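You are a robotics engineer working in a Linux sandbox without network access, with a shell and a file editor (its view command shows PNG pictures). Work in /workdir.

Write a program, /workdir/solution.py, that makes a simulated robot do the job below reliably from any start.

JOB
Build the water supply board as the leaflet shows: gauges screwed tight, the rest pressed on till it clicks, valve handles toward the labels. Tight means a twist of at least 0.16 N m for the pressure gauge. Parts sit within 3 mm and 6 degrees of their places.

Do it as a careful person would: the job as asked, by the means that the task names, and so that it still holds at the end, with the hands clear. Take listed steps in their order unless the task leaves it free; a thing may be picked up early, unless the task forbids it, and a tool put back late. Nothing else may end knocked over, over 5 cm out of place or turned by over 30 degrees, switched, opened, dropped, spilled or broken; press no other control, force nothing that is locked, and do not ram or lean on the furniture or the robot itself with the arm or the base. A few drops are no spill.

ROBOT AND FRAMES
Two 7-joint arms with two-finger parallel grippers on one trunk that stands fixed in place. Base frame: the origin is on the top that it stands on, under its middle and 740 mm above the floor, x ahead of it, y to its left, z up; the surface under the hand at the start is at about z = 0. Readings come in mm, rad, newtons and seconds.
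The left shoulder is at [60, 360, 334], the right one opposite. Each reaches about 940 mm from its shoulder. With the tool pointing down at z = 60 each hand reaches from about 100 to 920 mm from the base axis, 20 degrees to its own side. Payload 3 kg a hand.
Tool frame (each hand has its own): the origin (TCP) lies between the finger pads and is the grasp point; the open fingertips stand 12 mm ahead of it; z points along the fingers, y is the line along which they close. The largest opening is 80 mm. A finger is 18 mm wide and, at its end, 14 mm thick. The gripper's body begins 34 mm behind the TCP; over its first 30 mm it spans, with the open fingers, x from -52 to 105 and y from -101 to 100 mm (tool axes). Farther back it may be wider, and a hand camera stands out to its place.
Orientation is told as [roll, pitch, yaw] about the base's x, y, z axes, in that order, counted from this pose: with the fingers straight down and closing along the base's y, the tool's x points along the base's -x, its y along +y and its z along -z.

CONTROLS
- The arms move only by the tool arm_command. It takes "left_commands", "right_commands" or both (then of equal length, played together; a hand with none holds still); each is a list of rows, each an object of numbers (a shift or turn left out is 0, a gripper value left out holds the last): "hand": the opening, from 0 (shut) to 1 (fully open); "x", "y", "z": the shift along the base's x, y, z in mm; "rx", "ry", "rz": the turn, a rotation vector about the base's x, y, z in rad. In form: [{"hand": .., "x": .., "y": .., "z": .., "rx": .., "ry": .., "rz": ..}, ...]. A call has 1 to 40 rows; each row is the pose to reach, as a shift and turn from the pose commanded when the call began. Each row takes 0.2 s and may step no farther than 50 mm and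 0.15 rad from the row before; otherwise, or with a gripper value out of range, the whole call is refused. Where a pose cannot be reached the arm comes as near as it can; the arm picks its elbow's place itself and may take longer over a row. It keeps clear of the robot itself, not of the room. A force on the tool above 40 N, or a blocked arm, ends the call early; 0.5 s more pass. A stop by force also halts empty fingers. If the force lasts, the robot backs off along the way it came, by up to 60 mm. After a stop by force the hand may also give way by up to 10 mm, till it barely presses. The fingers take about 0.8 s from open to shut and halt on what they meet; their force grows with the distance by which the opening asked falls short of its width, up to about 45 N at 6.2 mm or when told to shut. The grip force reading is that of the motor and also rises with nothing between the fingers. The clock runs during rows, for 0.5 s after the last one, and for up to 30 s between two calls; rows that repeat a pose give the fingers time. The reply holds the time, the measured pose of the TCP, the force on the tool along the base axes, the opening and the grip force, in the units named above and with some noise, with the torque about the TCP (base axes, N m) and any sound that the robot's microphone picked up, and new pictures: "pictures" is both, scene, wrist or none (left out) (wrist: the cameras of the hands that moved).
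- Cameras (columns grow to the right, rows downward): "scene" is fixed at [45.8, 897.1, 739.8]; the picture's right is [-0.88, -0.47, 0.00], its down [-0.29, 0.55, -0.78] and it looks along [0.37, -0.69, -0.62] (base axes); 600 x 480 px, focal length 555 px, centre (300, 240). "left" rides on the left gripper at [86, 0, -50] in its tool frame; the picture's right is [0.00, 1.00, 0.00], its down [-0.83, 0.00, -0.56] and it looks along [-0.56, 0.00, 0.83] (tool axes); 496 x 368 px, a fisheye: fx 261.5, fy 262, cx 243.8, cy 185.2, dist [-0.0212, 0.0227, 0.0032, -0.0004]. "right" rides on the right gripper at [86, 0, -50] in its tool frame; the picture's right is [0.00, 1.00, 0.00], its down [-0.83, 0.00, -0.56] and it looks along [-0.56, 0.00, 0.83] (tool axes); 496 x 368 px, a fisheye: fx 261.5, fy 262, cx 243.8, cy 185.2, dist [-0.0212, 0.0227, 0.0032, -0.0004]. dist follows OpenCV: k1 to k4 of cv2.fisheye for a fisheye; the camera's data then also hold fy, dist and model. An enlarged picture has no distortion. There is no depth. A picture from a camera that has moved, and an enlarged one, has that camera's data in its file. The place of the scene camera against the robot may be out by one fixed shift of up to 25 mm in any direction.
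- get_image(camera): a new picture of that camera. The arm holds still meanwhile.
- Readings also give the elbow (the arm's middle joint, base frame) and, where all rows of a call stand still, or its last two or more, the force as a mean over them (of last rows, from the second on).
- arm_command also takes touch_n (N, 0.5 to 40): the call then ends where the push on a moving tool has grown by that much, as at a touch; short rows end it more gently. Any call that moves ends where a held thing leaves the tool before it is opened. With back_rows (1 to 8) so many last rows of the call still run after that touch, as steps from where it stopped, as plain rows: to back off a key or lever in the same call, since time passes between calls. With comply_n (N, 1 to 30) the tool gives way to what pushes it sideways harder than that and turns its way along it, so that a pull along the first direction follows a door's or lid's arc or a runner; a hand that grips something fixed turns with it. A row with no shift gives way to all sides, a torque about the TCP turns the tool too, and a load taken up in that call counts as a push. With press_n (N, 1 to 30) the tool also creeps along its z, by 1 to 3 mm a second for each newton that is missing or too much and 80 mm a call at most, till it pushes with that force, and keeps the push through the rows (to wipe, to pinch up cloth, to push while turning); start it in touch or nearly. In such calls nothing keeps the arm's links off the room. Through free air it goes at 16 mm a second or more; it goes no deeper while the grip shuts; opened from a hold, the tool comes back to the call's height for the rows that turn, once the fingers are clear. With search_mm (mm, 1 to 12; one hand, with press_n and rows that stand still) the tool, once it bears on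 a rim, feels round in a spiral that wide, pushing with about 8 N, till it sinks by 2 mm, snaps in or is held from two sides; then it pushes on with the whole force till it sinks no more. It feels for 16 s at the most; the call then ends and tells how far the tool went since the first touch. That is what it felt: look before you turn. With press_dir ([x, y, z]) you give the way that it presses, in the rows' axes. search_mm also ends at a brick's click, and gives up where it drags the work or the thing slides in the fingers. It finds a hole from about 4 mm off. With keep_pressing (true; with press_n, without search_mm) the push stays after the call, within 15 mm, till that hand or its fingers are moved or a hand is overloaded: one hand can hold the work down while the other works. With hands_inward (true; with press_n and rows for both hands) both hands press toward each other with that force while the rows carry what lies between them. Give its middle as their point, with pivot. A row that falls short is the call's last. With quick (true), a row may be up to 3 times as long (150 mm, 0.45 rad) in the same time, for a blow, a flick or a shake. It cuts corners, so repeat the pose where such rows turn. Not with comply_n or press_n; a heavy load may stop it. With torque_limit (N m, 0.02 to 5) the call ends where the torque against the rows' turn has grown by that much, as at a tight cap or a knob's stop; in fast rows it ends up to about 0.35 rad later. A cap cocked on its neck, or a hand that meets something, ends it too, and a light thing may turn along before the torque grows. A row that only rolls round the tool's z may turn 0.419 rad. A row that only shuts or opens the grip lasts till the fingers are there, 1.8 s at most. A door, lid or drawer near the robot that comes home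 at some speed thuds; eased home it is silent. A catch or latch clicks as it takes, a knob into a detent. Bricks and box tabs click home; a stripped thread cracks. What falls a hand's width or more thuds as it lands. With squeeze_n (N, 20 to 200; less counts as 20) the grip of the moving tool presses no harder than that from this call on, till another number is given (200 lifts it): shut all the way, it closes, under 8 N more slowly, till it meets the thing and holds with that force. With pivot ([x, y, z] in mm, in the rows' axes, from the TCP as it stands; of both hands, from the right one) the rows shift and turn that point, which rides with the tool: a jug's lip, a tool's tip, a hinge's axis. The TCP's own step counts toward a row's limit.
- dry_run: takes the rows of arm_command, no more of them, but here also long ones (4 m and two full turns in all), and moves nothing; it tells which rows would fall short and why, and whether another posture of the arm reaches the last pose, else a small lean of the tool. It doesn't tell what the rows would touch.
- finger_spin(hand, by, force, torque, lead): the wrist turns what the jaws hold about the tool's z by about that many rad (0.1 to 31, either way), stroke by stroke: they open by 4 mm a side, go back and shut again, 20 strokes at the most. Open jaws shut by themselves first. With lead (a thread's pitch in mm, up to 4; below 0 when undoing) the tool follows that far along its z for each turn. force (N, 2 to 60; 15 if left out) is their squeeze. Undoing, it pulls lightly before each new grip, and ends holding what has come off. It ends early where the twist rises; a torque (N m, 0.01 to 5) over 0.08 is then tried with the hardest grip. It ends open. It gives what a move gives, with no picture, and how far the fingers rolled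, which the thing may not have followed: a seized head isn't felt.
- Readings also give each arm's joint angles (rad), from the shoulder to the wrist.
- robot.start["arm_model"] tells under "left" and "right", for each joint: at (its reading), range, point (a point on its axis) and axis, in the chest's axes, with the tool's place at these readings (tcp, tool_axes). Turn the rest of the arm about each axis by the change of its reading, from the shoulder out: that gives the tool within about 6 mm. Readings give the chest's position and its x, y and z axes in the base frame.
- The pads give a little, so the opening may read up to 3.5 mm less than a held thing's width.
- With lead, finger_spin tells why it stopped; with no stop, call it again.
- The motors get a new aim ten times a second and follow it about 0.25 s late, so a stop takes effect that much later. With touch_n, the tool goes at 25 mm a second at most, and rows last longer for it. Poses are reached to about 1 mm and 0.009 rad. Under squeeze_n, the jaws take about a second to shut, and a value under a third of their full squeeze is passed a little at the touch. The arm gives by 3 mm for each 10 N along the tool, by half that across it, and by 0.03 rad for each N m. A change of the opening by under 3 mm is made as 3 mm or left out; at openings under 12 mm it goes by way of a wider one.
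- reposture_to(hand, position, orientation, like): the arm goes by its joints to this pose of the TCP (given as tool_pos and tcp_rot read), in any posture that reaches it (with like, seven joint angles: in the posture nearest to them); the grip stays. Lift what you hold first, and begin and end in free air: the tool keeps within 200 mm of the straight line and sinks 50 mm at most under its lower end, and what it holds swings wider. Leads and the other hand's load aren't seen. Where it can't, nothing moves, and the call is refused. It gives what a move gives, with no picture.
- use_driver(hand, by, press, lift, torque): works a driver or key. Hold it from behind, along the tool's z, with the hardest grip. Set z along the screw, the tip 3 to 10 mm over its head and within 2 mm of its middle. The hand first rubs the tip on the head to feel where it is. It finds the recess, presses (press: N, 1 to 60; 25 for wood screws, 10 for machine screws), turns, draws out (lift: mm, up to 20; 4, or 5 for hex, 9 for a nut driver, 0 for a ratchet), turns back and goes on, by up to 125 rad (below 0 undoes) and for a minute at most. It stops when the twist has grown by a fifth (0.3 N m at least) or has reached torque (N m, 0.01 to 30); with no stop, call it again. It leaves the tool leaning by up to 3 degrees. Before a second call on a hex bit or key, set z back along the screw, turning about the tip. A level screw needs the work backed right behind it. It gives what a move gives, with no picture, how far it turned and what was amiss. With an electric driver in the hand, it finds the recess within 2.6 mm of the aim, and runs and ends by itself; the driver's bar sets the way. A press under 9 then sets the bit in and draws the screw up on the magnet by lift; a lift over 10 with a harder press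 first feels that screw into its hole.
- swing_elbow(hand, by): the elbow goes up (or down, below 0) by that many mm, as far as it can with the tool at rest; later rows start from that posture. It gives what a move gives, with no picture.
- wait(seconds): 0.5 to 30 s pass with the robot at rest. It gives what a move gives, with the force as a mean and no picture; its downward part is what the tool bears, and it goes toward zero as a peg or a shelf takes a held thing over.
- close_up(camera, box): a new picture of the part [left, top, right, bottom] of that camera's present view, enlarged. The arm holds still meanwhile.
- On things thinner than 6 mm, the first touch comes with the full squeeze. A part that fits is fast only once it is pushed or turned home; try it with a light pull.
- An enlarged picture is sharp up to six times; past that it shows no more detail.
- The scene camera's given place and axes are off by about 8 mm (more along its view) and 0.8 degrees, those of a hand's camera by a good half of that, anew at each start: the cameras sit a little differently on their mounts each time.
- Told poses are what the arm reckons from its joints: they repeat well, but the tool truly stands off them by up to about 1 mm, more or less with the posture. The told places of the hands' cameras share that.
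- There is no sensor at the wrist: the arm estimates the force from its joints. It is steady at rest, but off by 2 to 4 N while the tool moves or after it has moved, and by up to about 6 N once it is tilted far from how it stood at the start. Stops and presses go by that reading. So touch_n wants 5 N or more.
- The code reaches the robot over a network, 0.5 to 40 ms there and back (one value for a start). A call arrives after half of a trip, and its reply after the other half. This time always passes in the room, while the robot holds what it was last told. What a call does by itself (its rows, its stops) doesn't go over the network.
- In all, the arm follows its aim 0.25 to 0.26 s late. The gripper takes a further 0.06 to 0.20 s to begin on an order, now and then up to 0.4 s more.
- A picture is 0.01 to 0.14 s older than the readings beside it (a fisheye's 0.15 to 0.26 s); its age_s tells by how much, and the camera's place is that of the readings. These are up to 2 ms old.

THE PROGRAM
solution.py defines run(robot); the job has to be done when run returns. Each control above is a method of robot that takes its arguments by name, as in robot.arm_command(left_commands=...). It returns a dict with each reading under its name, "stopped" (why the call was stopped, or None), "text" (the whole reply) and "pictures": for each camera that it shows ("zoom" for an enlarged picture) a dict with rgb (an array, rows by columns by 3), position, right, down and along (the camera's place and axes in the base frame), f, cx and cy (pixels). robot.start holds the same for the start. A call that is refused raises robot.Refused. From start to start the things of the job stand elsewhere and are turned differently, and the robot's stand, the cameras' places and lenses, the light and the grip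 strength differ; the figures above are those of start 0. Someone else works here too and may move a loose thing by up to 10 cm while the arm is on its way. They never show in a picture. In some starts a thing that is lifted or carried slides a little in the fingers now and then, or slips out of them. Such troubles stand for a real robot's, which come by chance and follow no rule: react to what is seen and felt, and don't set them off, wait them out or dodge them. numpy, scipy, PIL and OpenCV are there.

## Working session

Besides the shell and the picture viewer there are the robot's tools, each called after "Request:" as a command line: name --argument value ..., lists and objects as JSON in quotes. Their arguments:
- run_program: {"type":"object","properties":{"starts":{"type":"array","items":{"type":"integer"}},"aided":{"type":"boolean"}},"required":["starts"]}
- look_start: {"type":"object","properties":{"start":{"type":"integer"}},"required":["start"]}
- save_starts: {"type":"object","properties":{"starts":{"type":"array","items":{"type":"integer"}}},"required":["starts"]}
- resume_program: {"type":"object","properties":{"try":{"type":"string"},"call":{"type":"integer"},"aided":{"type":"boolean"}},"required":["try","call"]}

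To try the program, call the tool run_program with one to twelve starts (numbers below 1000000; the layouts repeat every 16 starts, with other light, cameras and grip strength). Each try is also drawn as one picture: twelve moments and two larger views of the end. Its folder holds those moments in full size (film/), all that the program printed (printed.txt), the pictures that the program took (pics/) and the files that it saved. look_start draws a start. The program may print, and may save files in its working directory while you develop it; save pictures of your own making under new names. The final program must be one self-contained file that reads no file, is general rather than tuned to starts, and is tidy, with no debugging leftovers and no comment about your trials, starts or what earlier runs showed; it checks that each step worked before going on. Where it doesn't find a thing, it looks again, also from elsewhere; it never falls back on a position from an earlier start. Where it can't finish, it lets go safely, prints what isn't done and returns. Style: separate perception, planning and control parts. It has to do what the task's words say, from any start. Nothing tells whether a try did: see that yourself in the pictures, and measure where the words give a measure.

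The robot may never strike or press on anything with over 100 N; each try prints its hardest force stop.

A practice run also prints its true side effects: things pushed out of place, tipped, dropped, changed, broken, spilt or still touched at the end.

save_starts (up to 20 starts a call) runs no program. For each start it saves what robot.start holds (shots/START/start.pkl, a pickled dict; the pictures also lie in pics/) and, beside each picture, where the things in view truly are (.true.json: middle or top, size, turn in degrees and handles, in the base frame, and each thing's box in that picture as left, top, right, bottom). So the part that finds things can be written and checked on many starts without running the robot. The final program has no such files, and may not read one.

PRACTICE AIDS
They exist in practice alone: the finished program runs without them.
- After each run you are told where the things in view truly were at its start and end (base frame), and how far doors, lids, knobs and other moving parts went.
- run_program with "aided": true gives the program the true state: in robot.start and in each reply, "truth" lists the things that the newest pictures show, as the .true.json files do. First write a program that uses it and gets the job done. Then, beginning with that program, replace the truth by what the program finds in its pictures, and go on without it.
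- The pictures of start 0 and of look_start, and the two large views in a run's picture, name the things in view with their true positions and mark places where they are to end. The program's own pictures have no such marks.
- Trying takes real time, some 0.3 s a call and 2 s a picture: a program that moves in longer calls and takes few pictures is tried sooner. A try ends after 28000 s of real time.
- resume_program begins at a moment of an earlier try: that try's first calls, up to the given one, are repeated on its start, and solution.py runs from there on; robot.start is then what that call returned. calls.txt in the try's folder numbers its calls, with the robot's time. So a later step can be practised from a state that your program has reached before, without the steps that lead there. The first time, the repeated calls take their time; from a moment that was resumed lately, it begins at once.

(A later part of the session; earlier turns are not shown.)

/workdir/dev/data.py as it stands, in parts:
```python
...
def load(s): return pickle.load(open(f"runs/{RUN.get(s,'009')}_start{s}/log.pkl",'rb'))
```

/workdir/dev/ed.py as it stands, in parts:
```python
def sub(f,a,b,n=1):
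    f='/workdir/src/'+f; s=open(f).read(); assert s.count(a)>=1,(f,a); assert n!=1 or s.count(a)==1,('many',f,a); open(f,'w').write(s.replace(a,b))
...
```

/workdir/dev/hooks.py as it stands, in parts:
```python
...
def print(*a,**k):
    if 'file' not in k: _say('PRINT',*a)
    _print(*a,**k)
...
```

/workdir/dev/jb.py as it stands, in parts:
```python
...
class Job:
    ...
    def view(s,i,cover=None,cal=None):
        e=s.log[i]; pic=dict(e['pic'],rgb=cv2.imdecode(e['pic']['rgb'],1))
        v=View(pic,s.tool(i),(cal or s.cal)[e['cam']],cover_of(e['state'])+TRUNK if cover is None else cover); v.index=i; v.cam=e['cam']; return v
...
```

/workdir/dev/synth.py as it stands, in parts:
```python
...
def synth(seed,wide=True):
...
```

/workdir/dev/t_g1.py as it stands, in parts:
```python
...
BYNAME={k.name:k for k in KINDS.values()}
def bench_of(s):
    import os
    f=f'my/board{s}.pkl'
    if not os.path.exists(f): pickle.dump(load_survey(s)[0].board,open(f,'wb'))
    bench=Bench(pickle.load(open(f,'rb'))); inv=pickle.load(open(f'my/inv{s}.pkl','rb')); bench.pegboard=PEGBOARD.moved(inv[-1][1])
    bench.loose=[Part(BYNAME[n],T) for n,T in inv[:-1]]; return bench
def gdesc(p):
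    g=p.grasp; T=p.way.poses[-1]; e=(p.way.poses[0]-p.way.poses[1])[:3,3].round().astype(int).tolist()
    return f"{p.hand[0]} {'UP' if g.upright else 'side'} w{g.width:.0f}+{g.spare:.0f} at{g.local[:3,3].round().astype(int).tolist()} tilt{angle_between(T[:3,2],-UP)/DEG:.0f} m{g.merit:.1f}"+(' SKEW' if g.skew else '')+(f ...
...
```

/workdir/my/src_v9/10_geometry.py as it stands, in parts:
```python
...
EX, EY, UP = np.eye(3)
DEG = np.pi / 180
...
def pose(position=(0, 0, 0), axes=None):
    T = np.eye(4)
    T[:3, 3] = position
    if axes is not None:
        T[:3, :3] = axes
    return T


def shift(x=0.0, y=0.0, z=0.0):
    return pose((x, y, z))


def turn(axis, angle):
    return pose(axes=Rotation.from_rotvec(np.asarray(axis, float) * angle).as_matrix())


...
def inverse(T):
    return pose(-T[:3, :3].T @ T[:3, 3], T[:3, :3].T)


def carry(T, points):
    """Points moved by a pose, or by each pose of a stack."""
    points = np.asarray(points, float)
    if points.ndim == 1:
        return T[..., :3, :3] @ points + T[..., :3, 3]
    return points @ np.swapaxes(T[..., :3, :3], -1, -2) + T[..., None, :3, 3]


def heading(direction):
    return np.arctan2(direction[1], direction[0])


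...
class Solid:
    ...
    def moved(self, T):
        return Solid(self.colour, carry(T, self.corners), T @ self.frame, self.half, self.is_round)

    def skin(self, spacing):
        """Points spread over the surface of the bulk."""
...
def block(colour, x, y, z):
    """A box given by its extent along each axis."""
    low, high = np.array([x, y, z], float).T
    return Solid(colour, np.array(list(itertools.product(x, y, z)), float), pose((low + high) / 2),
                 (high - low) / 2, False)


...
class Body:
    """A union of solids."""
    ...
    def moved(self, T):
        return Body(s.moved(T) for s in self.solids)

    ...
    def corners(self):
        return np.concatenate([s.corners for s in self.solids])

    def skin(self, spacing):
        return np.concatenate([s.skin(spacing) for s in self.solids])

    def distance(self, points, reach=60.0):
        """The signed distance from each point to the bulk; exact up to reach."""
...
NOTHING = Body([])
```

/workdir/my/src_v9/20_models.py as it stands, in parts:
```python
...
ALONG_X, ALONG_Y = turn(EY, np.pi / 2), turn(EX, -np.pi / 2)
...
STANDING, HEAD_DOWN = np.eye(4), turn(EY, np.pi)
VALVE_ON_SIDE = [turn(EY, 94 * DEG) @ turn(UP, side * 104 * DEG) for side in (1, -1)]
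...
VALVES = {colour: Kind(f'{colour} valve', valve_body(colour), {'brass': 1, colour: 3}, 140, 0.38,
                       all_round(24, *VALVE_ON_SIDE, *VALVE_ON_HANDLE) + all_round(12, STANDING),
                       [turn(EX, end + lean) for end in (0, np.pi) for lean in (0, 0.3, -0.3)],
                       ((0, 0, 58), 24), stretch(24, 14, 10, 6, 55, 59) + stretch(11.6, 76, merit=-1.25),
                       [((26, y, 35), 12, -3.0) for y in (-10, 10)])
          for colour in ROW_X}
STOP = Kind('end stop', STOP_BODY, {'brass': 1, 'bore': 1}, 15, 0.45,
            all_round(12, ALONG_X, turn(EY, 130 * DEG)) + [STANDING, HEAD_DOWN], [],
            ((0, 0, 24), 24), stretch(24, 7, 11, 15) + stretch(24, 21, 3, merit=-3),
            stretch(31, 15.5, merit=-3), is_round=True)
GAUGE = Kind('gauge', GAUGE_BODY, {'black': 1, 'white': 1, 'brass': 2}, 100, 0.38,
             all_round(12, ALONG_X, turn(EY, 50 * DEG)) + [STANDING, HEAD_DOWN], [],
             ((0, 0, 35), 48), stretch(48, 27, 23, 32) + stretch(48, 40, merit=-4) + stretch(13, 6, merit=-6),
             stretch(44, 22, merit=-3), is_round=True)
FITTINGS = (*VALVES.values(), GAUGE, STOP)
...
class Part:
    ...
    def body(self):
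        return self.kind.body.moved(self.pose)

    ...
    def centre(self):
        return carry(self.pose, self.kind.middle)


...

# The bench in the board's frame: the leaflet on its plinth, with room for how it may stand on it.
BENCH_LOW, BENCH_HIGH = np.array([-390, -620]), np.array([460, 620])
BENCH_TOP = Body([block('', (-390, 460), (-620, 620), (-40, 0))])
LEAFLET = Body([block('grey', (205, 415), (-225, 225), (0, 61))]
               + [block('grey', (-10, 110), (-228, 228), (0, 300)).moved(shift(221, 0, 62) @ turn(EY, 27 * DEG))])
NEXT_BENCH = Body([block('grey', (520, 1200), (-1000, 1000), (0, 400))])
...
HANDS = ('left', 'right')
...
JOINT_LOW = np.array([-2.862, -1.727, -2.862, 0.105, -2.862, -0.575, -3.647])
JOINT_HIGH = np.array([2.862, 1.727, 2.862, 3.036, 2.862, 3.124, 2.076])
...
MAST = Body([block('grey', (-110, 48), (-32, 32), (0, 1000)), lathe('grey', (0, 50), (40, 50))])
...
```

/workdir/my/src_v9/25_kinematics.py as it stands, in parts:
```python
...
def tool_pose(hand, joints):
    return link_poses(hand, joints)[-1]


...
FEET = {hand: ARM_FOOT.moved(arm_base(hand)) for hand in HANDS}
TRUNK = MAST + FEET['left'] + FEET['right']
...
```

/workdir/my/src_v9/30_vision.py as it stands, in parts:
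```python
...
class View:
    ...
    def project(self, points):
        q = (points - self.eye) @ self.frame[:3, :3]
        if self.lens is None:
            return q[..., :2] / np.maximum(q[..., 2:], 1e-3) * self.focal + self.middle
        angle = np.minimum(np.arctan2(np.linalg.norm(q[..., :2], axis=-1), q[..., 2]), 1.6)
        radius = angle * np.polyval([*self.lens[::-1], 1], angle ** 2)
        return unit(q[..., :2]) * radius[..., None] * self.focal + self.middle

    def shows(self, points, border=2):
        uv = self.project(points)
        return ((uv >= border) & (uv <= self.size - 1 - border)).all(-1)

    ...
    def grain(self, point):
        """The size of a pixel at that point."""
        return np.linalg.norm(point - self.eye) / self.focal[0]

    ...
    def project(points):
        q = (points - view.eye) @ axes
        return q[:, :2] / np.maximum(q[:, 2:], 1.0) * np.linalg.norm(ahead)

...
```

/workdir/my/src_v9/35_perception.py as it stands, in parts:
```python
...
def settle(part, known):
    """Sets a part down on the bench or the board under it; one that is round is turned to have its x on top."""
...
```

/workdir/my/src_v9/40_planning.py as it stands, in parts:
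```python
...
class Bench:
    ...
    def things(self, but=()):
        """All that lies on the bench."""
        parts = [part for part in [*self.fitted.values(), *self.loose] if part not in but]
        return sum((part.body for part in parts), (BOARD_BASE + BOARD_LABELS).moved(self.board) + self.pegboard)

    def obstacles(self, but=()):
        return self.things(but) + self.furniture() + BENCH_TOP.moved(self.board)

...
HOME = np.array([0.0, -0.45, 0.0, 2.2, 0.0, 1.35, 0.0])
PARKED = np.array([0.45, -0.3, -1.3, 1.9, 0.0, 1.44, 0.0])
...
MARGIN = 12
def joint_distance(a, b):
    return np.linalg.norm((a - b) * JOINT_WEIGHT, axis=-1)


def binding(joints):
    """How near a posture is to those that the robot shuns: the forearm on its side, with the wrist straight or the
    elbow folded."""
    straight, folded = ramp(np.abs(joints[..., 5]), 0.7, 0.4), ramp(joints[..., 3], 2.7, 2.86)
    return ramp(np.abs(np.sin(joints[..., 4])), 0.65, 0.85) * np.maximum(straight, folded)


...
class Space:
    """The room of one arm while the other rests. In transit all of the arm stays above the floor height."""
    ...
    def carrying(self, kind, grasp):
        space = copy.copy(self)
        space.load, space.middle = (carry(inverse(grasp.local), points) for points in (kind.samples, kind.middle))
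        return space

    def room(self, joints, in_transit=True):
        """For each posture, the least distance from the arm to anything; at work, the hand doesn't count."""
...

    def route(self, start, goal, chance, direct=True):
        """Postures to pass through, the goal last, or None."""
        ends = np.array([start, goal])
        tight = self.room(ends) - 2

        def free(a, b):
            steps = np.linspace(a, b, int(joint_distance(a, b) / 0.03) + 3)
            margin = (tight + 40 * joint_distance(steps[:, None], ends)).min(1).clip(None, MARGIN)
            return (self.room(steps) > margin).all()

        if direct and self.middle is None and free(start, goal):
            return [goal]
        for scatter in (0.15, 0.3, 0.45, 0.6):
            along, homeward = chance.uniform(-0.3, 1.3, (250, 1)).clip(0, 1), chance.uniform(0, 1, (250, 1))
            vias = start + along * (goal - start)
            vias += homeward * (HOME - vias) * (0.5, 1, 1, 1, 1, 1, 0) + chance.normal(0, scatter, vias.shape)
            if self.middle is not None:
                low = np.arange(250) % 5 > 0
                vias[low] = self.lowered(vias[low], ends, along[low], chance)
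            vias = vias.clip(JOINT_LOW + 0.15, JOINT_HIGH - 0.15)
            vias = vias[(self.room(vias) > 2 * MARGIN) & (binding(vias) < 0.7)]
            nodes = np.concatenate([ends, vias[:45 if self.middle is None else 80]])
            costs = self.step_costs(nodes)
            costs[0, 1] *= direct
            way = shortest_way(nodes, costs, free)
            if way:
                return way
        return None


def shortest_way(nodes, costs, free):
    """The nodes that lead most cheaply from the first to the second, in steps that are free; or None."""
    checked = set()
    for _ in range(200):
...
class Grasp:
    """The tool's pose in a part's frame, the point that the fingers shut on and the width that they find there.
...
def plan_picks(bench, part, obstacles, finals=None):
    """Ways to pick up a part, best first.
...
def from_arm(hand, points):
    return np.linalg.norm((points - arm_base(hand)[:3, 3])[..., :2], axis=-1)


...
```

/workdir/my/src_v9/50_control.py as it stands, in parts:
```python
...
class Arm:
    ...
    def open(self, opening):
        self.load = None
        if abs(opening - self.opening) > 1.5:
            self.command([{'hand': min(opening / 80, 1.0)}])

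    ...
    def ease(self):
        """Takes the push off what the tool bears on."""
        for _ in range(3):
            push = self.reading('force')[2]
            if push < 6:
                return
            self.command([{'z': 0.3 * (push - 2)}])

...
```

View /workdir/my/o.png

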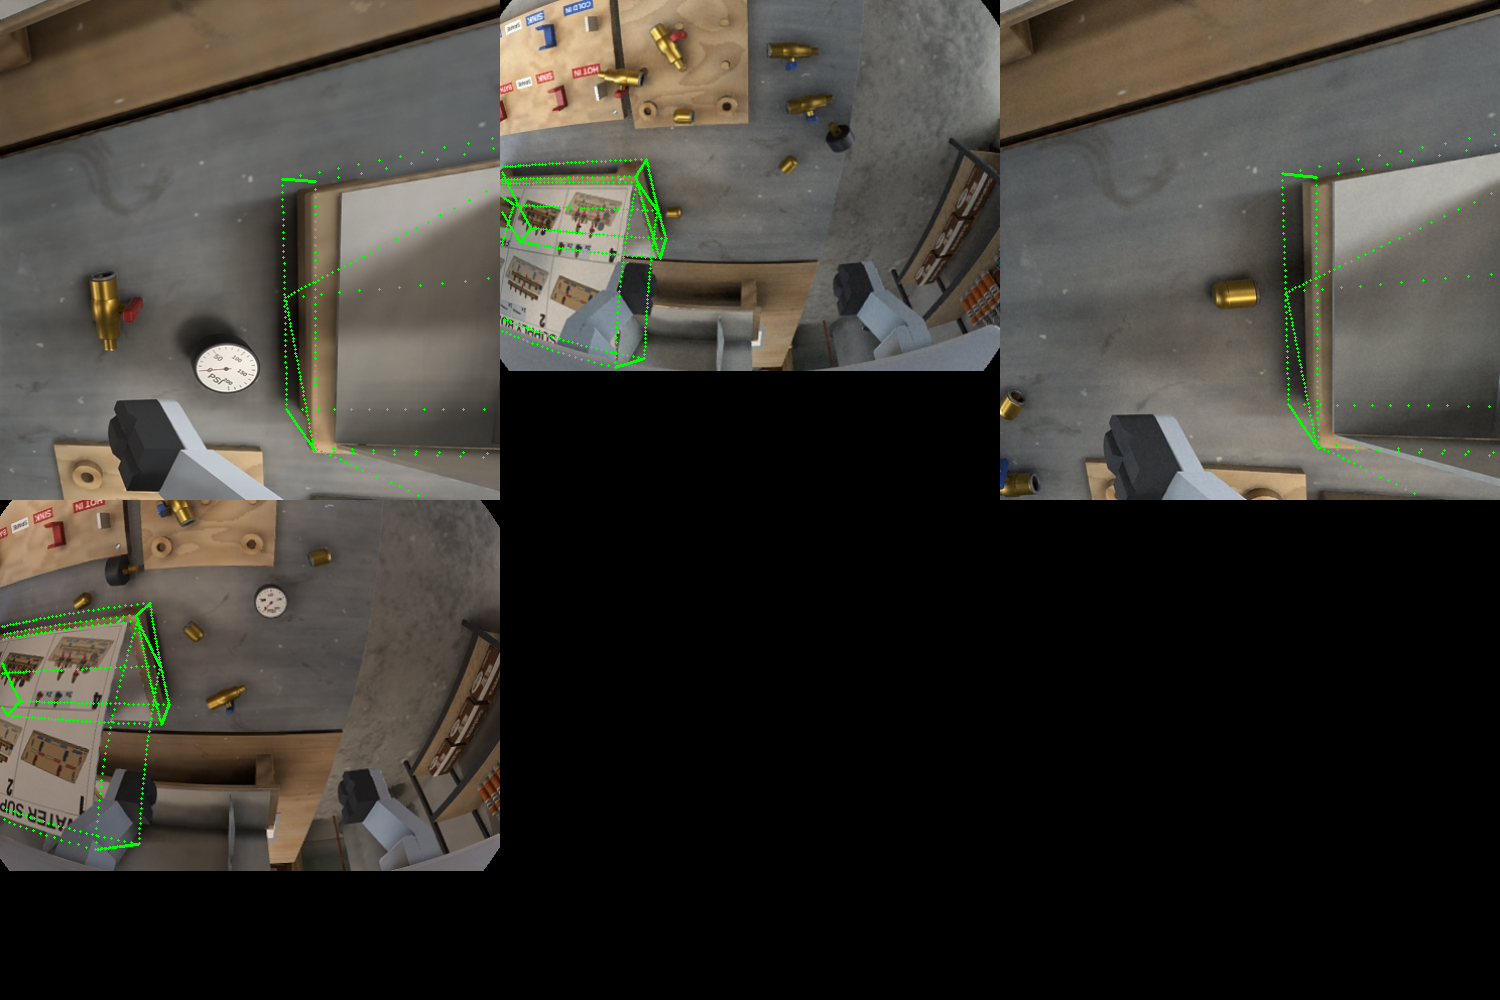

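```bash
cd /workdir; export OMP_NUM_THREADS=1 OPENBLAS_NUM_THREADS=1; cat > dev/t_w6.py <<'E'
import sys; args=sys.argv[1:]; __name__='x'
exec(open('/workdir/dev/t_g1.py').read())
OLD=Body([block('grey', (208, 412), (-222, 222), (0, 61))])
half,reps=int(args[0]),int(args[1]); only=args[2:] 
spots=[]
for s in range(16):
    b=bench_of(s)
    for p in b.loose:
        if p.kind in FITTINGS and min(OLD.moved(b.board).distance(p.centre,200),TRUNK.distance(p.centre,200))<85: spots.append((s,p.centre))
res=[]
for k,(s,c) in enumerate(spots):
    if k%2!=half: continue
    b=bench_of(s); b.loose=[]; rng=np.random.default_rng(k); ob=b.obstacles()
    for r in range(reps):
        kind=rng.choice([STOP]*3+[GAUGE]*2+[VALVES['red']]*5)
        rest=ALONG_X if kind is STOP else [HEAD_DOWN,HEAD_DOWN,ALONG_X][rng.integers(3)] if kind is GAUGE else VALVE_ON_SIDE[rng.integers(2)]
        for _ in range(50):
            T=pose(c*(1,1,0)+np.r_[rng.normal(0,20,2),0])@turn(UP,rng.uniform(0,7))@rest@pose(-kind.middle); T=shift(z=-carry(T,kind.body.corners())[:,2].min())@T
            p=settle(Part(kind,T),NOTHING); P=p.body.skin(5)
            if (b.things()+OLD.moved(b.board)+TRUNK).distance(P).min()>0 and min(from_arm(h,p.centre) for h in HANDS)>130: break
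        else: continue
        q=carry(inverse(b.board),p.centre); zone='foot' if FEET['left'].distance(p.centre,200)<100 else 'mast' if MAST.distance(p.centre,200)<100 else 'side' if q[0]>205 else 'front'
        if only and zone not in only: continue
        ok=any(plan_picks(b,p,ob)); res.append((zone,kind.name,ok))
        if not ok: print('no',zone,s,kind.name,'base',p.centre[:2].round(),'board',q[:2].round(),'axis %.0f'%(heading(T[:3,2])/DEG),'gap %.0f'%(OLD.moved(b.board)+TRUNK).distance(P).min(),'arm %.0f'%from_arm('left',p.centre),flush=True)
from collections import Counter
C=Counter(res); print('spots',len(spots),{z:(sum(v for k,v in C.items() if k[0]==z and not k[2]),sum(v for k,v in C.items() if k[0]==z)) for z in('foot','mast','side','front')})
E
(timeout 570 python dev/t_w6.py 0 16 > my/ga.txt 2>&1 & timeout 570 python dev/t_w6.py 1 16 > my/gb.txt 2>&1; wait); cat my/ga.txt my/gb.txt | sort | cut -c1-200
```

```text
no foot 1 end stop base [ -2. 222.] board [-333.  325.] axis 0 gap 30 arm 151
no foot 14 red valve base [ 29. 229.] board [-302.  333.] axis 174 gap 11 arm 135
no side 10 end stop base [586.  85.] board [304. 241.] axis 87 gap 3 arm 593
no side 10 end stop base [616.  83.] board [335. 239.] axis -10 gap 3 arm 621
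no side 5 gauge base [649. 344.] board [319. 249.] axis 80 gap 3 arm 590
no side 7 end stop base [566. 242.] board [235. 247.] axis 172 gap 12 arm 519
spots 51 {'foot': (0, 78), 'mast': (0, 32), 'side': (2, 80), 'front': (0, 224)}
spots 51 {'foot': (2, 122), 'mast': (0, 16), 'side': (2, 48), 'front': (0, 214)}
```

```bash
cd /workdir; export OMP_NUM_THREADS=1 OPENBLAS_NUM_THREADS=1; cat > dev/t_w5.py <<'E'
exec(open('/workdir/dev/cases.py').read())
out=[]; F=shift(221, 0, 62) @ turn(EY, 27 * DEG)
for run in ('036_start64','036_start69','036_start74','036_start73','036_start75','036_start78'):
    J=Job(run); best=[]; W=J.board@F
    for i,e in enumerate(J.log):
        v=J.view(i,NOTHING); s=carry(inverse(W),v.eye); P=carry(W,np.array([(0,210,z) for z in (0,60,120,180,240,290)]))
        k=v.shows(P).sum()
        if k>=3 and s[1]>260: best.append((abs(s[0]-10)/(s[1]-210)-0.1*k,i))
    for _,i in sorted(best)[:1]:
        v=J.view(i,NOTHING); k=500/v.size[0]; im=cv2.resize(v.rgb,None,fx=k,fy=k,interpolation=cv2.INTER_CUBIC); print(run,carry(inverse(W),v.eye).round())
        for x,c in ((-10,(0,255,0)),(10,(255,0,0)),(30,(0,0,255))):
            P=carry(W,np.linspace((x,210,0),(x,210,300),31)); P=P[v.shows(P)]
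            for u in v.project(P)*k: cv2.circle(im,tuple(map(int,u)),1,c,-1)
        out.append(cv2.copyMakeBorder(im,0,max(0,400-im.shape[0]),0,0,0)[:400])
out+=[out[0]*0]*(6-len(out)); cv2.imwrite('my/o.png',np.vstack([np.hstack(out[:3]),np.hstack(out[3:6])])[...,::-1])
E
python dev/t_w5.py
```

```text
036_start64 [ 53. 341. 406.]
036_start69 [ 59. 340. 403.]
036_start74 [ 61. 348. 388.]
036_start73 [-42. 311. 346.]
036_start75 [-45. 320. 354.]
036_start78 [-49. 315. 337.]
```

View /workdir/my/o.png

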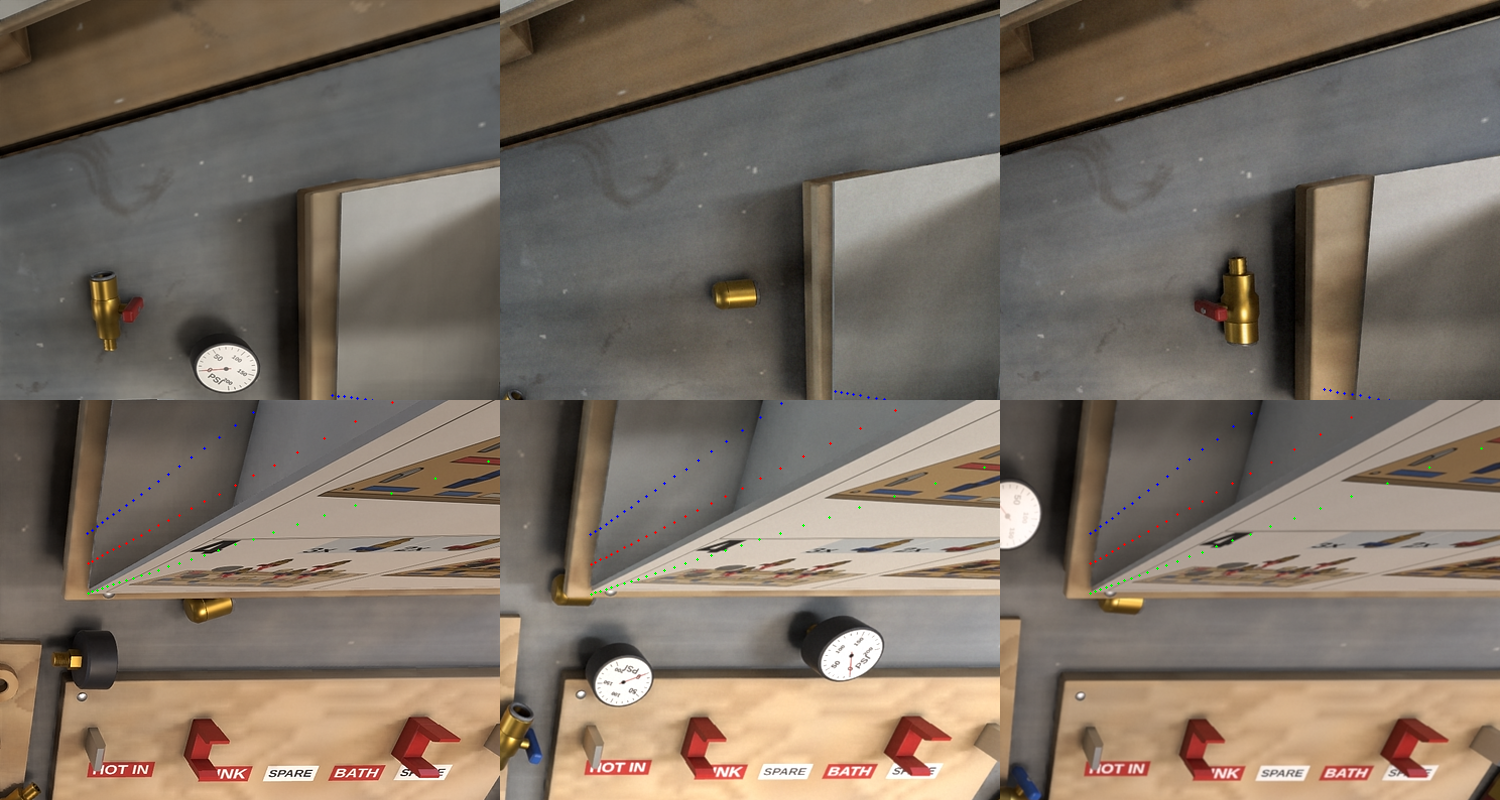

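```bash
cd /workdir; export OMP_NUM_THREADS=1 OPENBLAS_NUM_THREADS=1; cat > dev/t_w5.py <<'E'
exec(open('/workdir/dev/cases.py').read())
out=[]; F=shift(221, 0, 62) @ turn(EY, 32 * DEG)
for run in ('036_start64','036_start69','036_start74','036_start73','036_start75','036_start66'):
    J=Job(run); best=[]; W=J.board@F
    for i,e in enumerate(J.log):
        v=J.view(i,NOTHING); s=carry(inverse(W),v.eye); P=carry(W,np.array([(0,210,z) for z in (0,60,120,180,240,290)]))
        k=v.shows(P).sum()
        if k>=5 and s[1]>240: best.append((abs(s[0]-10)/(s[1]-210)-0.1*k,i))
    for _,i in sorted(best)[:1]:
        v=J.view(i,NOTHING); c=carry(W,(20,210,130)); r=200/v.grain(c); lo=v.project(c)-r; k=250/r; print(run,carry(inverse(W),v.eye).round())
        im=cv2.warpAffine(v.rgb,np.array([[k,0,-lo[0]*k],[0,k,-lo[1]*k]]),(500,500),flags=cv2.INTER_CUBIC)
        for P,c in [(carry(W,np.linspace((x,210,0),(x,210,310),32)),c) for x,c in ((-10,(0,255,0)),(20,(0,0,255)))]+[(carry(J.board,np.linspace((221,y,62),(400,y,62),19)),(255,0,0)) for y in (170,100,0)]:
            P=P[v.shows(P)]
            for u in (v.project(P)-lo)*k: cv2.circle(im,tuple(map(int,u)),1,c,-1)
        out.append(im)
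out+=[out[0]*0]*(6-len(out)); cv2.imwrite('my/o.png',np.vstack([np.hstack(out[:3]),np.hstack(out[3:6])])[...,::-1])
E
python dev/t_w5.py
```

```text
036_start64 [-273.  316.  213.]
036_start69 [-393.  413.  176.]
036_start73 [-289.  387.  228.]
036_start75 [-335.  258.  196.]
036_start66 [-193.  267.  218.]
```

View /workdir/my/o.png

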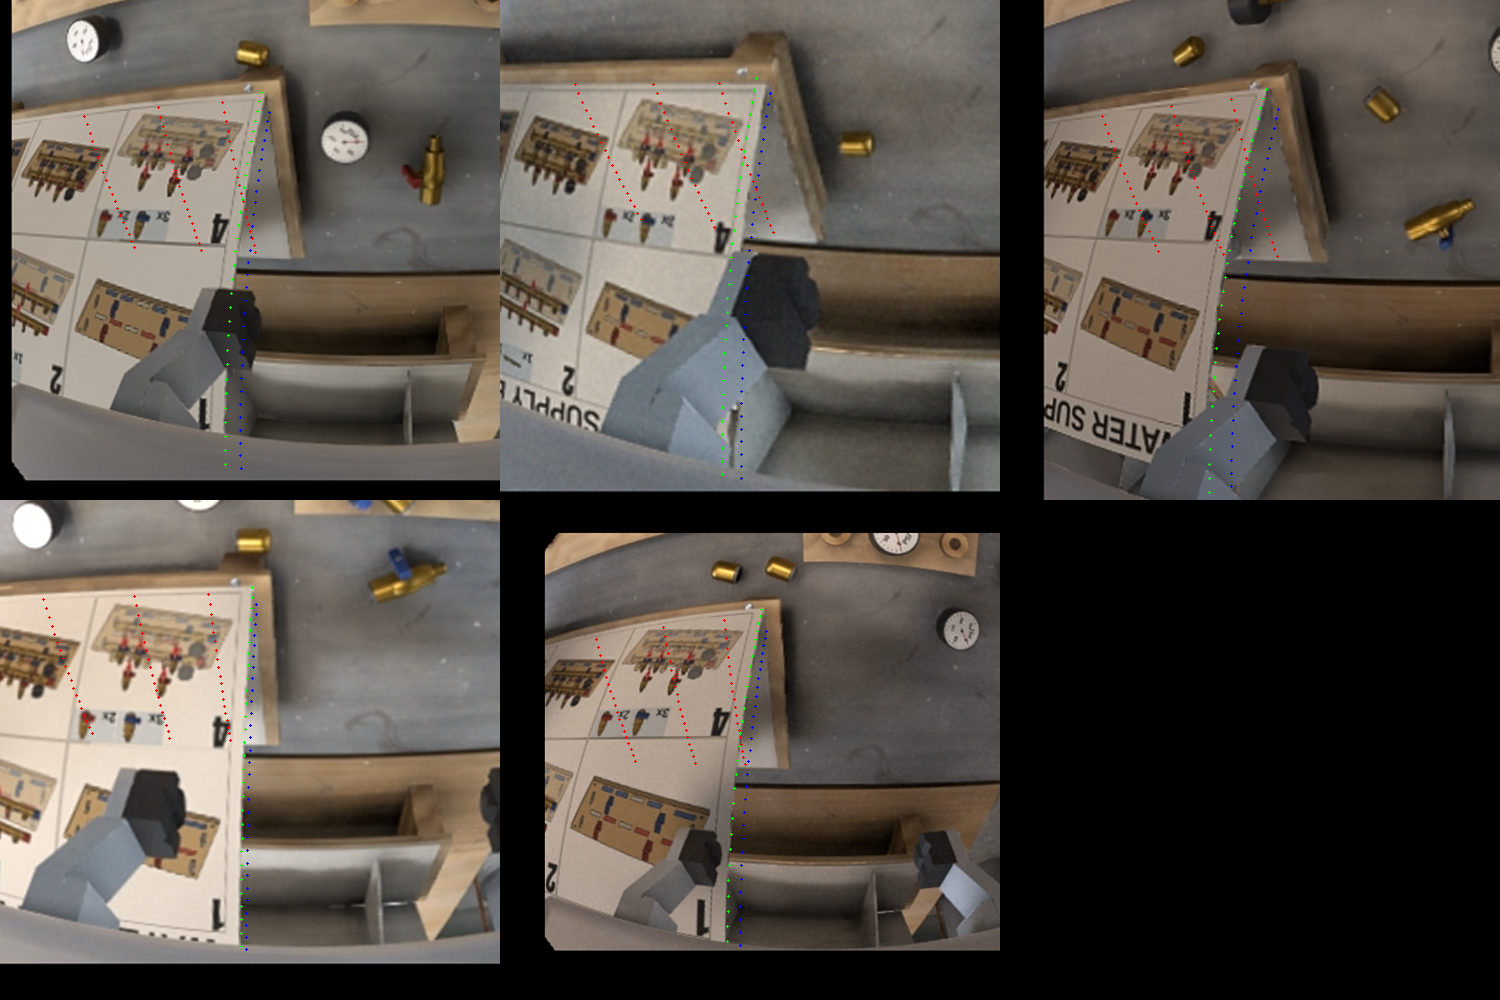

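```bash
cd /workdir; export OMP_NUM_THREADS=1 OPENBLAS_NUM_THREADS=1; python - <<'E'
exec(open('/workdir/dev/ed.py').read())
sub('20_models.py',"""# The bench in the board's frame: the leaflet on its plinth, with room for how it may stand on it.""",
"""# The bench in the board's frame. The leaflet is a plinth, a sheet and its prop, with room for how they may stand.""")
sub('20_models.py',"""LEAFLET = Body([block('grey', (205, 415), (-225, 225), (0, 61))]
               + [block('grey', (-10, 110), (-228, 228), (0, 300)).moved(shift(221, 0, 62) @ turn(EY, 27 * DEG))])""",
"""LEAFLET = Body([block('grey', (205, 415), (-225, 225), (0, 63)),
                block('grey', (-12, 18), (-228, 228), (0, 305)).moved(shift(221, 0, 62) @ turn(EY, 31 * DEG)),
                block('grey', (-10, 110), (-170, 170), (0, 300)).moved(shift(221, 0, 62) @ turn(EY, 27 * DEG))])""")
E
(timeout 570 python dev/t_w6.py 0 40 side > my/ga.txt 2>&1 & timeout 570 python dev/t_w6.py 1 40 side > my/gb.txt 2>&1; wait); cat my/ga.txt my/gb.txt | sort | cut -c1-200
```

```text
no side 13 end stop base [617. 141.] board [287. 246.] axis -6 gap 11 arm 599
no side 14 end stop base [604. 141.] board [273. 247.] axis 9 gap 11 arm 587
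no side 14 gauge base [612. 143.] board [281. 249.] axis -166 gap 3 arm 593
no side 6 end stop base [577. 138.] board [247. 243.] axis 94 gap 5 arm 562
no side 7 end stop base [566. 239.] board [236. 245.] axis -138 gap 3 arm 520
no side 7 end stop base [566. 242.] board [235. 247.] axis 172 gap 12 arm 519
no side 7 gauge base [581. 242.] board [251. 247.] axis 108 gap 1 arm 534
spots 51 {'foot': (0, 0), 'mast': (0, 0), 'side': (3, 203), 'front': (0, 0)}
spots 51 {'foot': (0, 0), 'mast': (0, 0), 'side': (4, 120), 'front': (0, 0)}
```

```bash
cd /workdir; export OMP_NUM_THREADS=1 OPENBLAS_NUM_THREADS=1; cat > dev/t_w3.py <<'E'
import sys; sys.argv=sys.argv[:1]
exec(open('/workdir/dev/t_j2.py').read()); exec(open('/workdir/dev/synth.py').read())
b=synth(49); p=min(b.loose,key=lambda p:np.linalg.norm(p.centre[:2]-(-34,163))); print(p.centre); b.loose=[p]
sp=Space('left',b,b.obstacles()); rng=np.random.default_rng(0)
for k in itertools.islice(plan_picks(b,p,b.obstacles([p])),12):
    r=[sp.route(PARKED,k.way.posture,rng) for _ in range(3)]
    print(gdesc(k),k.way.posture,sp.room(k.way.posture[None]),[None if x is None else len(x) for x in r])
E
python dev/t_w3.py
```

```text
[-34.28 163.04  15.74]
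l side w24+12 at[1, -3, 11] tilt19 m10.0 e[-90, 0, 65] [ 1.02 -0.25  1.2   2.75 -2.53 -0.2  -3.3 ] [19.75] [None, None, None]
l side w24+12 at[1, -3, 11] tilt19 m10.0 e[-90, 0, 65] [ 1.02 -0.26  1.17  2.77 -2.45 -0.2  -0.26] [26.2] [None, None, None]
l side w24+12 at[1, -3, 7] tilt19 m9.8 [ 1.6  -0.22  0.27  2.9  -2.68 -0.13 -3.53] [15.26] [None, None, None]
l side w24+12 at[1, -3, 7] tilt19 m9.8 e[-90, 0, 40] [ 0.69 -0.19  1.96  2.75  2.5  -0.1   1.49] [29.25] [None, None, None]
l side w24+7 at[1, -3, 11] tilt19 m8.8 e[-90, 0, 65] [ 1.02 -0.25  1.2   2.75 -2.53 -0.2  -3.3 ] [19.75] [None, None, None]
l side w24+7 at[1, -3, 11] tilt19 m8.8 e[-90, 0, 65] [ 1.02 -0.26  1.17  2.77 -2.45 -0.2  -0.26] [26.2] [None, None, None]
l side w24+7 at[1, -3, 7] tilt19 m8.5 [ 1.6  -0.22  0.27  2.9  -2.68 -0.13 -3.53] [15.26] [None, None, None]
l side w24+7 at[1, -3, 7] tilt19 m8.5 e[-90, 0, 40] [ 0.69 -0.19  1.96  2.75  2.5  -0.1   1.49] [29.25] [None, None, None]
l side w24+12 at[2, -7, 8] tilt19 m8.5 e[-90, 0, 65] [ 1.02 -0.26  1.19  2.75 -2.54 -0.21 -3.3 ] [16.97] [None, None, None]
l side w24+12 at[2, -7, 8] tilt19 m8.5 e[-90, 0, 65] [ 1.02 -0.27  1.17  2.76 -2.45 -0.22 -0.26] [23.42] [None, None, None]
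l side w24+7 at[2, -7, 8] tilt19 m7.2 e[-90, 0, 65] [ 1.02 -0.26  1.19  2.75 -2.54 -0.21 -3.3 ] [16.97] [None, None, None]
l side w24+7 at[2, -7, 8] tilt19 m7.2 e[-90, 0, 65] [ 1.02 -0.27  1.17  2.76 -2.45 -0.22 -0.26] [23.42] [None, None, None]
```

```bash
cd /workdir; export OMP_NUM_THREADS=1 OPENBLAS_NUM_THREADS=1; cat > dev/t_w7.py <<'E'
import sys; args=sys.argv[1:]; __name__='x'
exec(open('/workdir/dev/t_g1.py').read())
import os
if not os.path.exists('my/hard.pkl'):
    H=[]; rng=np.random.default_rng(0)
    while len(H)<90:
        s=int(rng.choice([1,2,3,10,0,5])); b=bench_of(s); b.loose=[]; kind=rng.choice([STOP,VALVES['red']]); rest=ALONG_X if kind is STOP else VALVE_ON_SIDE[0]
        T=pose((rng.uniform(-30,170),rng.uniform(50,260),0))@turn(UP,rng.uniform(0,7))@rest@pose(-kind.middle); p=Part(kind,shift(z=-carry(T,kind.body.corners())[:,2].min())@T)
        if (b.things()+TRUNK).distance(p.body.skin(5)).min()<10 or from_arm('left',p.centre)<135: continue
        for k in list(itertools.islice(plan_picks(b,p,b.obstacles()),6))[::3]: H.append((s,k.hand,kind.name,k.grasp.local,k.way.posture,p.centre))
    pickle.dump(H,open('my/hard.pkl','wb'))
H=pickle.load(open('my/hard.pkl','rb')); ok=np.zeros((len(H),2)); T0=time.process_time(); L=[]
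for i,(s,h,kn,local,q,c) in enumerate(H):
    b=bench_of(s); b.loose=[]; sp=Space(h,b,b.obstacles()); rng=np.random.default_rng(i)
    r=sp.route(PARKED,q,rng); r2=sp.carrying(BYNAME[kn],Grasp(local,(0,0,0),24)).route(q,np.array([0.3,0.1,-0.8,2.3,0.1,1.1,0]),rng); ok[i]=r is not None,r2 is not None
    if r: L.append(joint_distance(np.array([PARKED]+r[:-1]),np.array(r)).sum())
    if not ok[i].all(): print(i,h,c[:2].round(),q,ok[i])
print(len(H),ok.sum(0),'t',round(time.process_time()-T0),'len',np.mean(L))
E
timeout 575 python dev/t_w7.py
```

```text
0 left [-23. 203.] [ 0.65 -0.51  1.54  2.82 -2.56 -0.41 -0.26] [0. 1.]
1 left [-23. 203.] [ 0.67 -0.51  1.53  2.83 -2.56 -0.41 -0.26] [0. 1.]
4 left [ -5. 191.] [ 0.55 -0.42  1.61  2.84 -2.7  -0.43 -0.03] [0. 0.]
5 left [ -5. 191.] [ 2.52  0.1  -0.08  2.82  2.67 -0.44  1.14] [0. 0.]
18 left [-18. 121.] [ 0.63 -0.27  2.    2.66  2.52 -0.28 -2.01] [0. 0.]
19 left [-18. 121.] [ 0.57 -0.25  2.07  2.67  2.41 -0.29 -1.9 ] [0. 0.]
25 left [ -9. 182.] [ 1.16 -1.27  1.71  2.9   0.82  1.38  1.84] [0. 1.]
40 left [-27. 209.] [ 1.14 -1.37  1.69  2.84  1.07  1.57  1.96] [0. 0.]
41 left [-27. 209.] [ 1.12 -0.73  1.55  2.9   0.67  1.1  -0.84] [0. 1.]
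42 left [-17. 227.] [ 1.11 -0.66  1.4   2.78  0.72  1.24 -0.96] [0. 0.]
43 left [-17. 227.] [ 1.11 -0.55  1.31  2.9   0.42  1.22 -0.49] [0. 0.]
54 left [ -5. 232.] [ 0.84 -0.33  1.7   2.74  0.35  1.14 -0.26] [0. 0.]
55 left [ -5. 232.] [ 0.84 -0.33  1.7   2.74  0.35  1.14 -0.26] [0. 1.]
68 left [  8. 191.] [ 2.37  0.09  0.04  2.83  2.61 -0.43  1.14] [0. 1.]
69 left [  8. 191.] [-0.19 -0.09  2.59  2.84  2.72 -0.41  1.02] [0. 0.]
90 [75. 81.] t 148 len 2.566484203795048
```

```bash
cd /workdir; export OMP_NUM_THREADS=1 OPENBLAS_NUM_THREADS=1; python - <<'E'
exec(open('/workdir/dev/ed.py').read())
sub('40_planning.py',"""    def route(self, start, goal, chance, direct=True):
""","""    def way_out(self, joints, free, chance):
        \"\"\"Postures that lead in short steps from a cramped one toward more room and ease.\"\"\"
        steps = [joints]
        for _ in range(8):
            options = steps[-1] + chance.normal(0, 0.3, (150, 7)) * (chance.uniform(0, 1, (150, 7)) < 0.5)
            options = options.clip(JOINT_LOW + 0.15, JOINT_HIGH - 0.15)
            merits = self.room(options).clip(None, 50) / 40 - joint_distance(options, HOME) - 2 * binding(options)
            steps += itertools.islice((q for q in options[np.argsort(-merits)[:10]] if free(steps[-1], q)), 1)
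        return steps[1:]

    def route(self, start, goal, chance, direct=True):
""")
sub('40_planning.py',"""        for scatter in (0.15, 0.3, 0.45, 0.6):
""","""        exits = []
        for scatter in (0.15, 0.3, 0.45, 0.6):
""")
sub('40_planning.py',"""            nodes = np.concatenate([ends, vias[:45 if self.middle is None else 80]])
""","""            nodes = np.array([*ends, *exits, *vias[:45 if self.middle is None else 80]])
""")
sub('40_planning.py',"""            if way:
                return way
        return None


def shortest_way""","""            if way:
                return way
            exits = self.way_out(start, free, chance) + self.way_out(goal, free, chance)
        return None


def shortest_way""")
E
timeout 575 python dev/t_w7.py
```

```text
0 left [-23. 203.] [ 0.65 -0.51  1.54  2.82 -2.56 -0.41 -0.26] [0. 0.]
1 left [-23. 203.] [ 0.67 -0.51  1.53  2.83 -2.56 -0.41 -0.26] [0. 0.]
4 left [ -5. 191.] [ 0.55 -0.42  1.61  2.84 -2.7  -0.43 -0.03] [0. 0.]
5 left [ -5. 191.] [ 2.52  0.1  -0.08  2.82  2.67 -0.44  1.14] [0. 0.]
18 left [-18. 121.] [ 0.63 -0.27  2.    2.66  2.52 -0.28 -2.01] [0. 0.]
19 left [-18. 121.] [ 0.57 -0.25  2.07  2.67  2.41 -0.29 -1.9 ] [0. 0.]
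24 left [ -9. 182.] [ 1.14 -1.1   1.66  2.9   0.71  1.27 -1.19] [0. 0.]
25 left [ -9. 182.] [ 1.16 -1.27  1.71  2.9   0.82  1.38  1.84] [1. 0.]
40 left [-27. 209.] [ 1.14 -1.37  1.69  2.84  1.07  1.57  1.96] [1. 0.]
41 left [-27. 209.] [ 1.12 -0.73  1.55  2.9   0.67  1.1  -0.84] [0. 0.]
42 left [-17. 227.] [ 1.11 -0.66  1.4   2.78  0.72  1.24 -0.96] [0. 0.]
43 left [-17. 227.] [ 1.11 -0.55  1.31  2.9   0.42  1.22 -0.49] [0. 0.]
54 left [ -5. 232.] [ 0.84 -0.33  1.7   2.74  0.35  1.14 -0.26] [0. 0.]
55 left [ -5. 232.] [ 0.84 -0.33  1.7   2.74  0.35  1.14 -0.26] [0. 0.]
68 left [  8. 191.] [ 2.37  0.09  0.04  2.83  2.61 -0.43  1.14] [0. 0.]
69 left [  8. 191.] [-0.19 -0.09  2.59  2.84  2.72 -0.41  1.02] [0. 0.]
90 [76. 74.] t 257 len 2.5647868184057567
```

```bash
cd /workdir; export OMP_NUM_THREADS=1 OPENBLAS_NUM_THREADS=1; cat > dev/t_w8.py <<'E'
import sys; __name__='x'
exec(open('/workdir/dev/t_g1.py').read())
H=pickle.load(open('my/hard.pkl','rb'))
for i in (4,18,54,68):
    s,h,kn,local,q,c=H[i]; b=bench_of(s); b.loose=[]; sp=Space(h,b,b.obstacles()); rng=np.random.default_rng(i)
    ends=np.array([PARKED,q]); tight=sp.room(ends)-2
    def free(a,b):
        steps = np.linspace(a, b, int(joint_distance(a, b) / 0.03) + 3)
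        margin = (tight + 40 * joint_distance(steps[:, None], ends)).min(1).clip(None, MARGIN)
        return (sp.room(steps) > margin).all()
    print(i)
    for x in [q]+sp.way_out(q,free,rng): T=tool_pose(h,x); print('  ',x,sp.room(x[None]).round(),T[:3,3].round(),T[:3,2],T[:3,0])
E
python dev/t_w8.py
```

```text
4
   [ 0.55 -0.42  1.61  2.84 -2.7  -0.43 -0.03] [13.] [-18. 202. 105.] [ 0.25 -0.05 -0.97] [-0.18 -0.98  0.  ]
   [ 0.9  -0.42  1.08  2.89 -2.7  -0.42 -0.03] [22.] [-11. 178. 137.] [ 0.15 -0.14 -0.98] [-0.02 -0.99  0.14]
   [ 1.28 -0.42  1.08  2.78 -2.71 -0.19 -0.03] [40.] [-133.  135.  154.] [-0.07 -0.46 -0.89] [-0.42 -0.8   0.44]
   [ 1.29 -0.6   1.08  2.78 -2.71 -0.38 -0.03] [50.] [-110.  147.  181.] [ 0.05 -0.46 -0.89] [-0.45 -0.8   0.39]
   [ 1.29 -0.53  1.08  2.78 -2.67 -0.4  -0.03] [50.] [-116.  165.  170.] [ 0.03 -0.37 -0.93] [-0.41 -0.85  0.33]
   [ 1.29 -0.53  1.08  2.78 -2.67 -0.37 -0.21] [50.] [-119.  159.  170.] [ 0.01 -0.4  -0.92] [-0.57 -0.76  0.32]
   [ 1.29 -0.34  1.08  2.78 -2.5  -0.37 -0.21] [49.] [-155.  200.  145.] [-0.1  -0.2  -0.97] [-0.41 -0.88  0.23]
   [ 1.29 -0.44  1.08  2.78 -2.5  -0.11  0.05] [48.] [-164.  126.  157.] [-0.13 -0.52 -0.84] [-0.14 -0.83  0.54]
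   [ 1.29 -0.44  1.08  2.89 -2.5  -0.11  0.05] [49.] [-119.  156.  130.] [-0.05 -0.46 -0.88] [-0.14 -0.87  0.47]
18
   [ 0.63 -0.27  2.    2.66  2.52 -0.28 -2.01] [24.] [-128.  102.  132.] [ 0.07 -0.41 -0.91] [ 0.53  0.79 -0.32]
   [ 0.63 -0.27  2.    2.66  2.61 -0.28 -1.78] [38.] [-127.  113.  128.] [ 0.07 -0.39 -0.92] [ 0.24  0.9  -0.36]
   [ 0.63 -0.27  2.    2.66  2.63 -0.28 -1.38] [40.] [-127.  116.  126.] [ 0.07 -0.38 -0.92] [-0.17  0.9  -0.39]
   [ 0.63 -0.27  1.97  2.66  2.63 -0.42 -1.38] [44.] [-93. 116. 144.] [ 0.22 -0.38 -0.9 ] [-0.19  0.89 -0.42]
   [ 0.56 -0.06  1.97  2.66  2.63 -0.37 -1.17] [47.] [-120.  125.  140.] [ 0.03 -0.27 -0.96] [-0.51  0.83 -0.24]
   [ 0.56 -0.06  1.97  2.66  2.63 -0.37 -0.89] [47.] [-120.  125.  140.] [ 0.03 -0.27 -0.96] [-0.73  0.66 -0.2 ]
   [ 0.56 -0.06  1.97  2.66  2.63 -0.29 -0.89] [47.] [-138.  121.  133.] [-0.05 -0.28 -0.96] [-0.73  0.67 -0.15]
   [ 0.56  0.12  1.97  2.65  2.57 -0.29 -0.89] [49.] [-170.  131.  147.] [-0.21 -0.2  -0.96] [-0.7   0.71  0.01]
   [ 0.48  0.12  2.1   2.68  2.47 -0.29 -0.73] [50.] [-173.  135.  148.] [-0.21 -0.21 -0.95] [-0.71  0.71 -0.01]
54
   [ 0.84 -0.33  1.7   2.74  0.35  1.14 -0.26] [22.] [-122.  210.  105.] [ 0.5   0.43 -0.75] [0.55 0.51 0.66]
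   [ 0.84 -0.33  1.59  2.74  0.43  1.14 -0.26] [25.] [-121.  193.  112.] [ 0.37  0.49 -0.79] [0.5  0.61 0.62]
   [ 0.84 -0.21  1.59  2.74  0.43  1.14 -0.26] [31.] [-139.  212.  113.] [ 0.31  0.56 -0.77] [0.55 0.56 0.63]
   [ 0.84 -0.21  1.59  2.74  0.43  1.14  0.14] [32.] [-139.  212.  113.] [ 0.31  0.56 -0.77] [0.2  0.75 0.63]
   [ 0.84 -0.13  1.59  2.75  0.43  1.14  0.14] [35.] [-145.  229.  113.] [ 0.28  0.61 -0.74] [0.23 0.71 0.67]
   [ 0.84 -0.13  1.59  2.75  0.43  1.14  0.14] [35.] [-145.  229.  113.] [ 0.28  0.61 -0.74] [0.23 0.71 0.67]
   [ 0.84 -0.09  1.59  2.75  0.43  1.14  0.14] [36.] [-151.  236.  115.] [ 0.26  0.63 -0.73] [0.25 0.69 0.68]
   [ 0.84 -0.09  1.59  2.75  0.43  1.14  0.14] [36.] [-151.  236.  115.] [ 0.26  0.63 -0.73] [0.25 0.69 0.68]
   [ 0.84 -0.09  1.59  2.75  0.43  1.14  0.11] [36.] [-151.  236.  115.] [ 0.26  0.63 -0.73] [0.27 0.68 0.68]
68
   [ 2.37  0.09  0.04  2.83  2.61 -0.43  1.14] [19.] [ -8. 186. 105.] [ 0.25 -0.05 -0.97] [-0.2  -0.98 -0.  ]
   [ 2.37 -0.18  0.3   2.83  2.61 -0.42  1.14] [50.] [-93. 174. 161.] [ 0.03 -0.28 -0.96] [-0.42 -0.87  0.24]
   [ 2.02 -0.18  0.58  2.83  2.71 -0.42  1.14] [45.] [-74. 175. 155.] [ 0.08 -0.26 -0.96] [-0.28 -0.93  0.23]
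   [ 1.9  -0.18  0.69  2.83  2.71  0.04  1.19] [46.] [-167.  151.  132.] [-0.35 -0.32 -0.88] [-0.2  -0.89  0.4 ]
   [ 1.68 -0.22  0.94  2.85  2.71  0.04  1.19] [47.] [-156.  149.  130.] [-0.3  -0.35 -0.89] [-0.24 -0.87  0.43]
   [ 1.68 -0.37  1.09  2.85  2.71  0.04  1.01] [50.] [-181.  154.  154.] [-0.34 -0.43 -0.84] [-0.53 -0.65  0.55]
   [ 1.35 -0.37  1.48  2.85  2.71  0.04  1.22] [45.] [-160.  164.  121.] [-0.23 -0.41 -0.88] [-0.45 -0.75  0.48]
   [ 1.35 -0.37  1.42  2.85  2.71  0.04  1.22] [50.] [-153.  149.  127.] [-0.23 -0.43 -0.87] [-0.39 -0.78  0.49]
   [ 1.35 -0.37  1.4   2.85  2.54  0.01  1.28] [50.] [-146.  133.  136.] [-0.2  -0.44 -0.88] [-0.47 -0.74  0.48]
```

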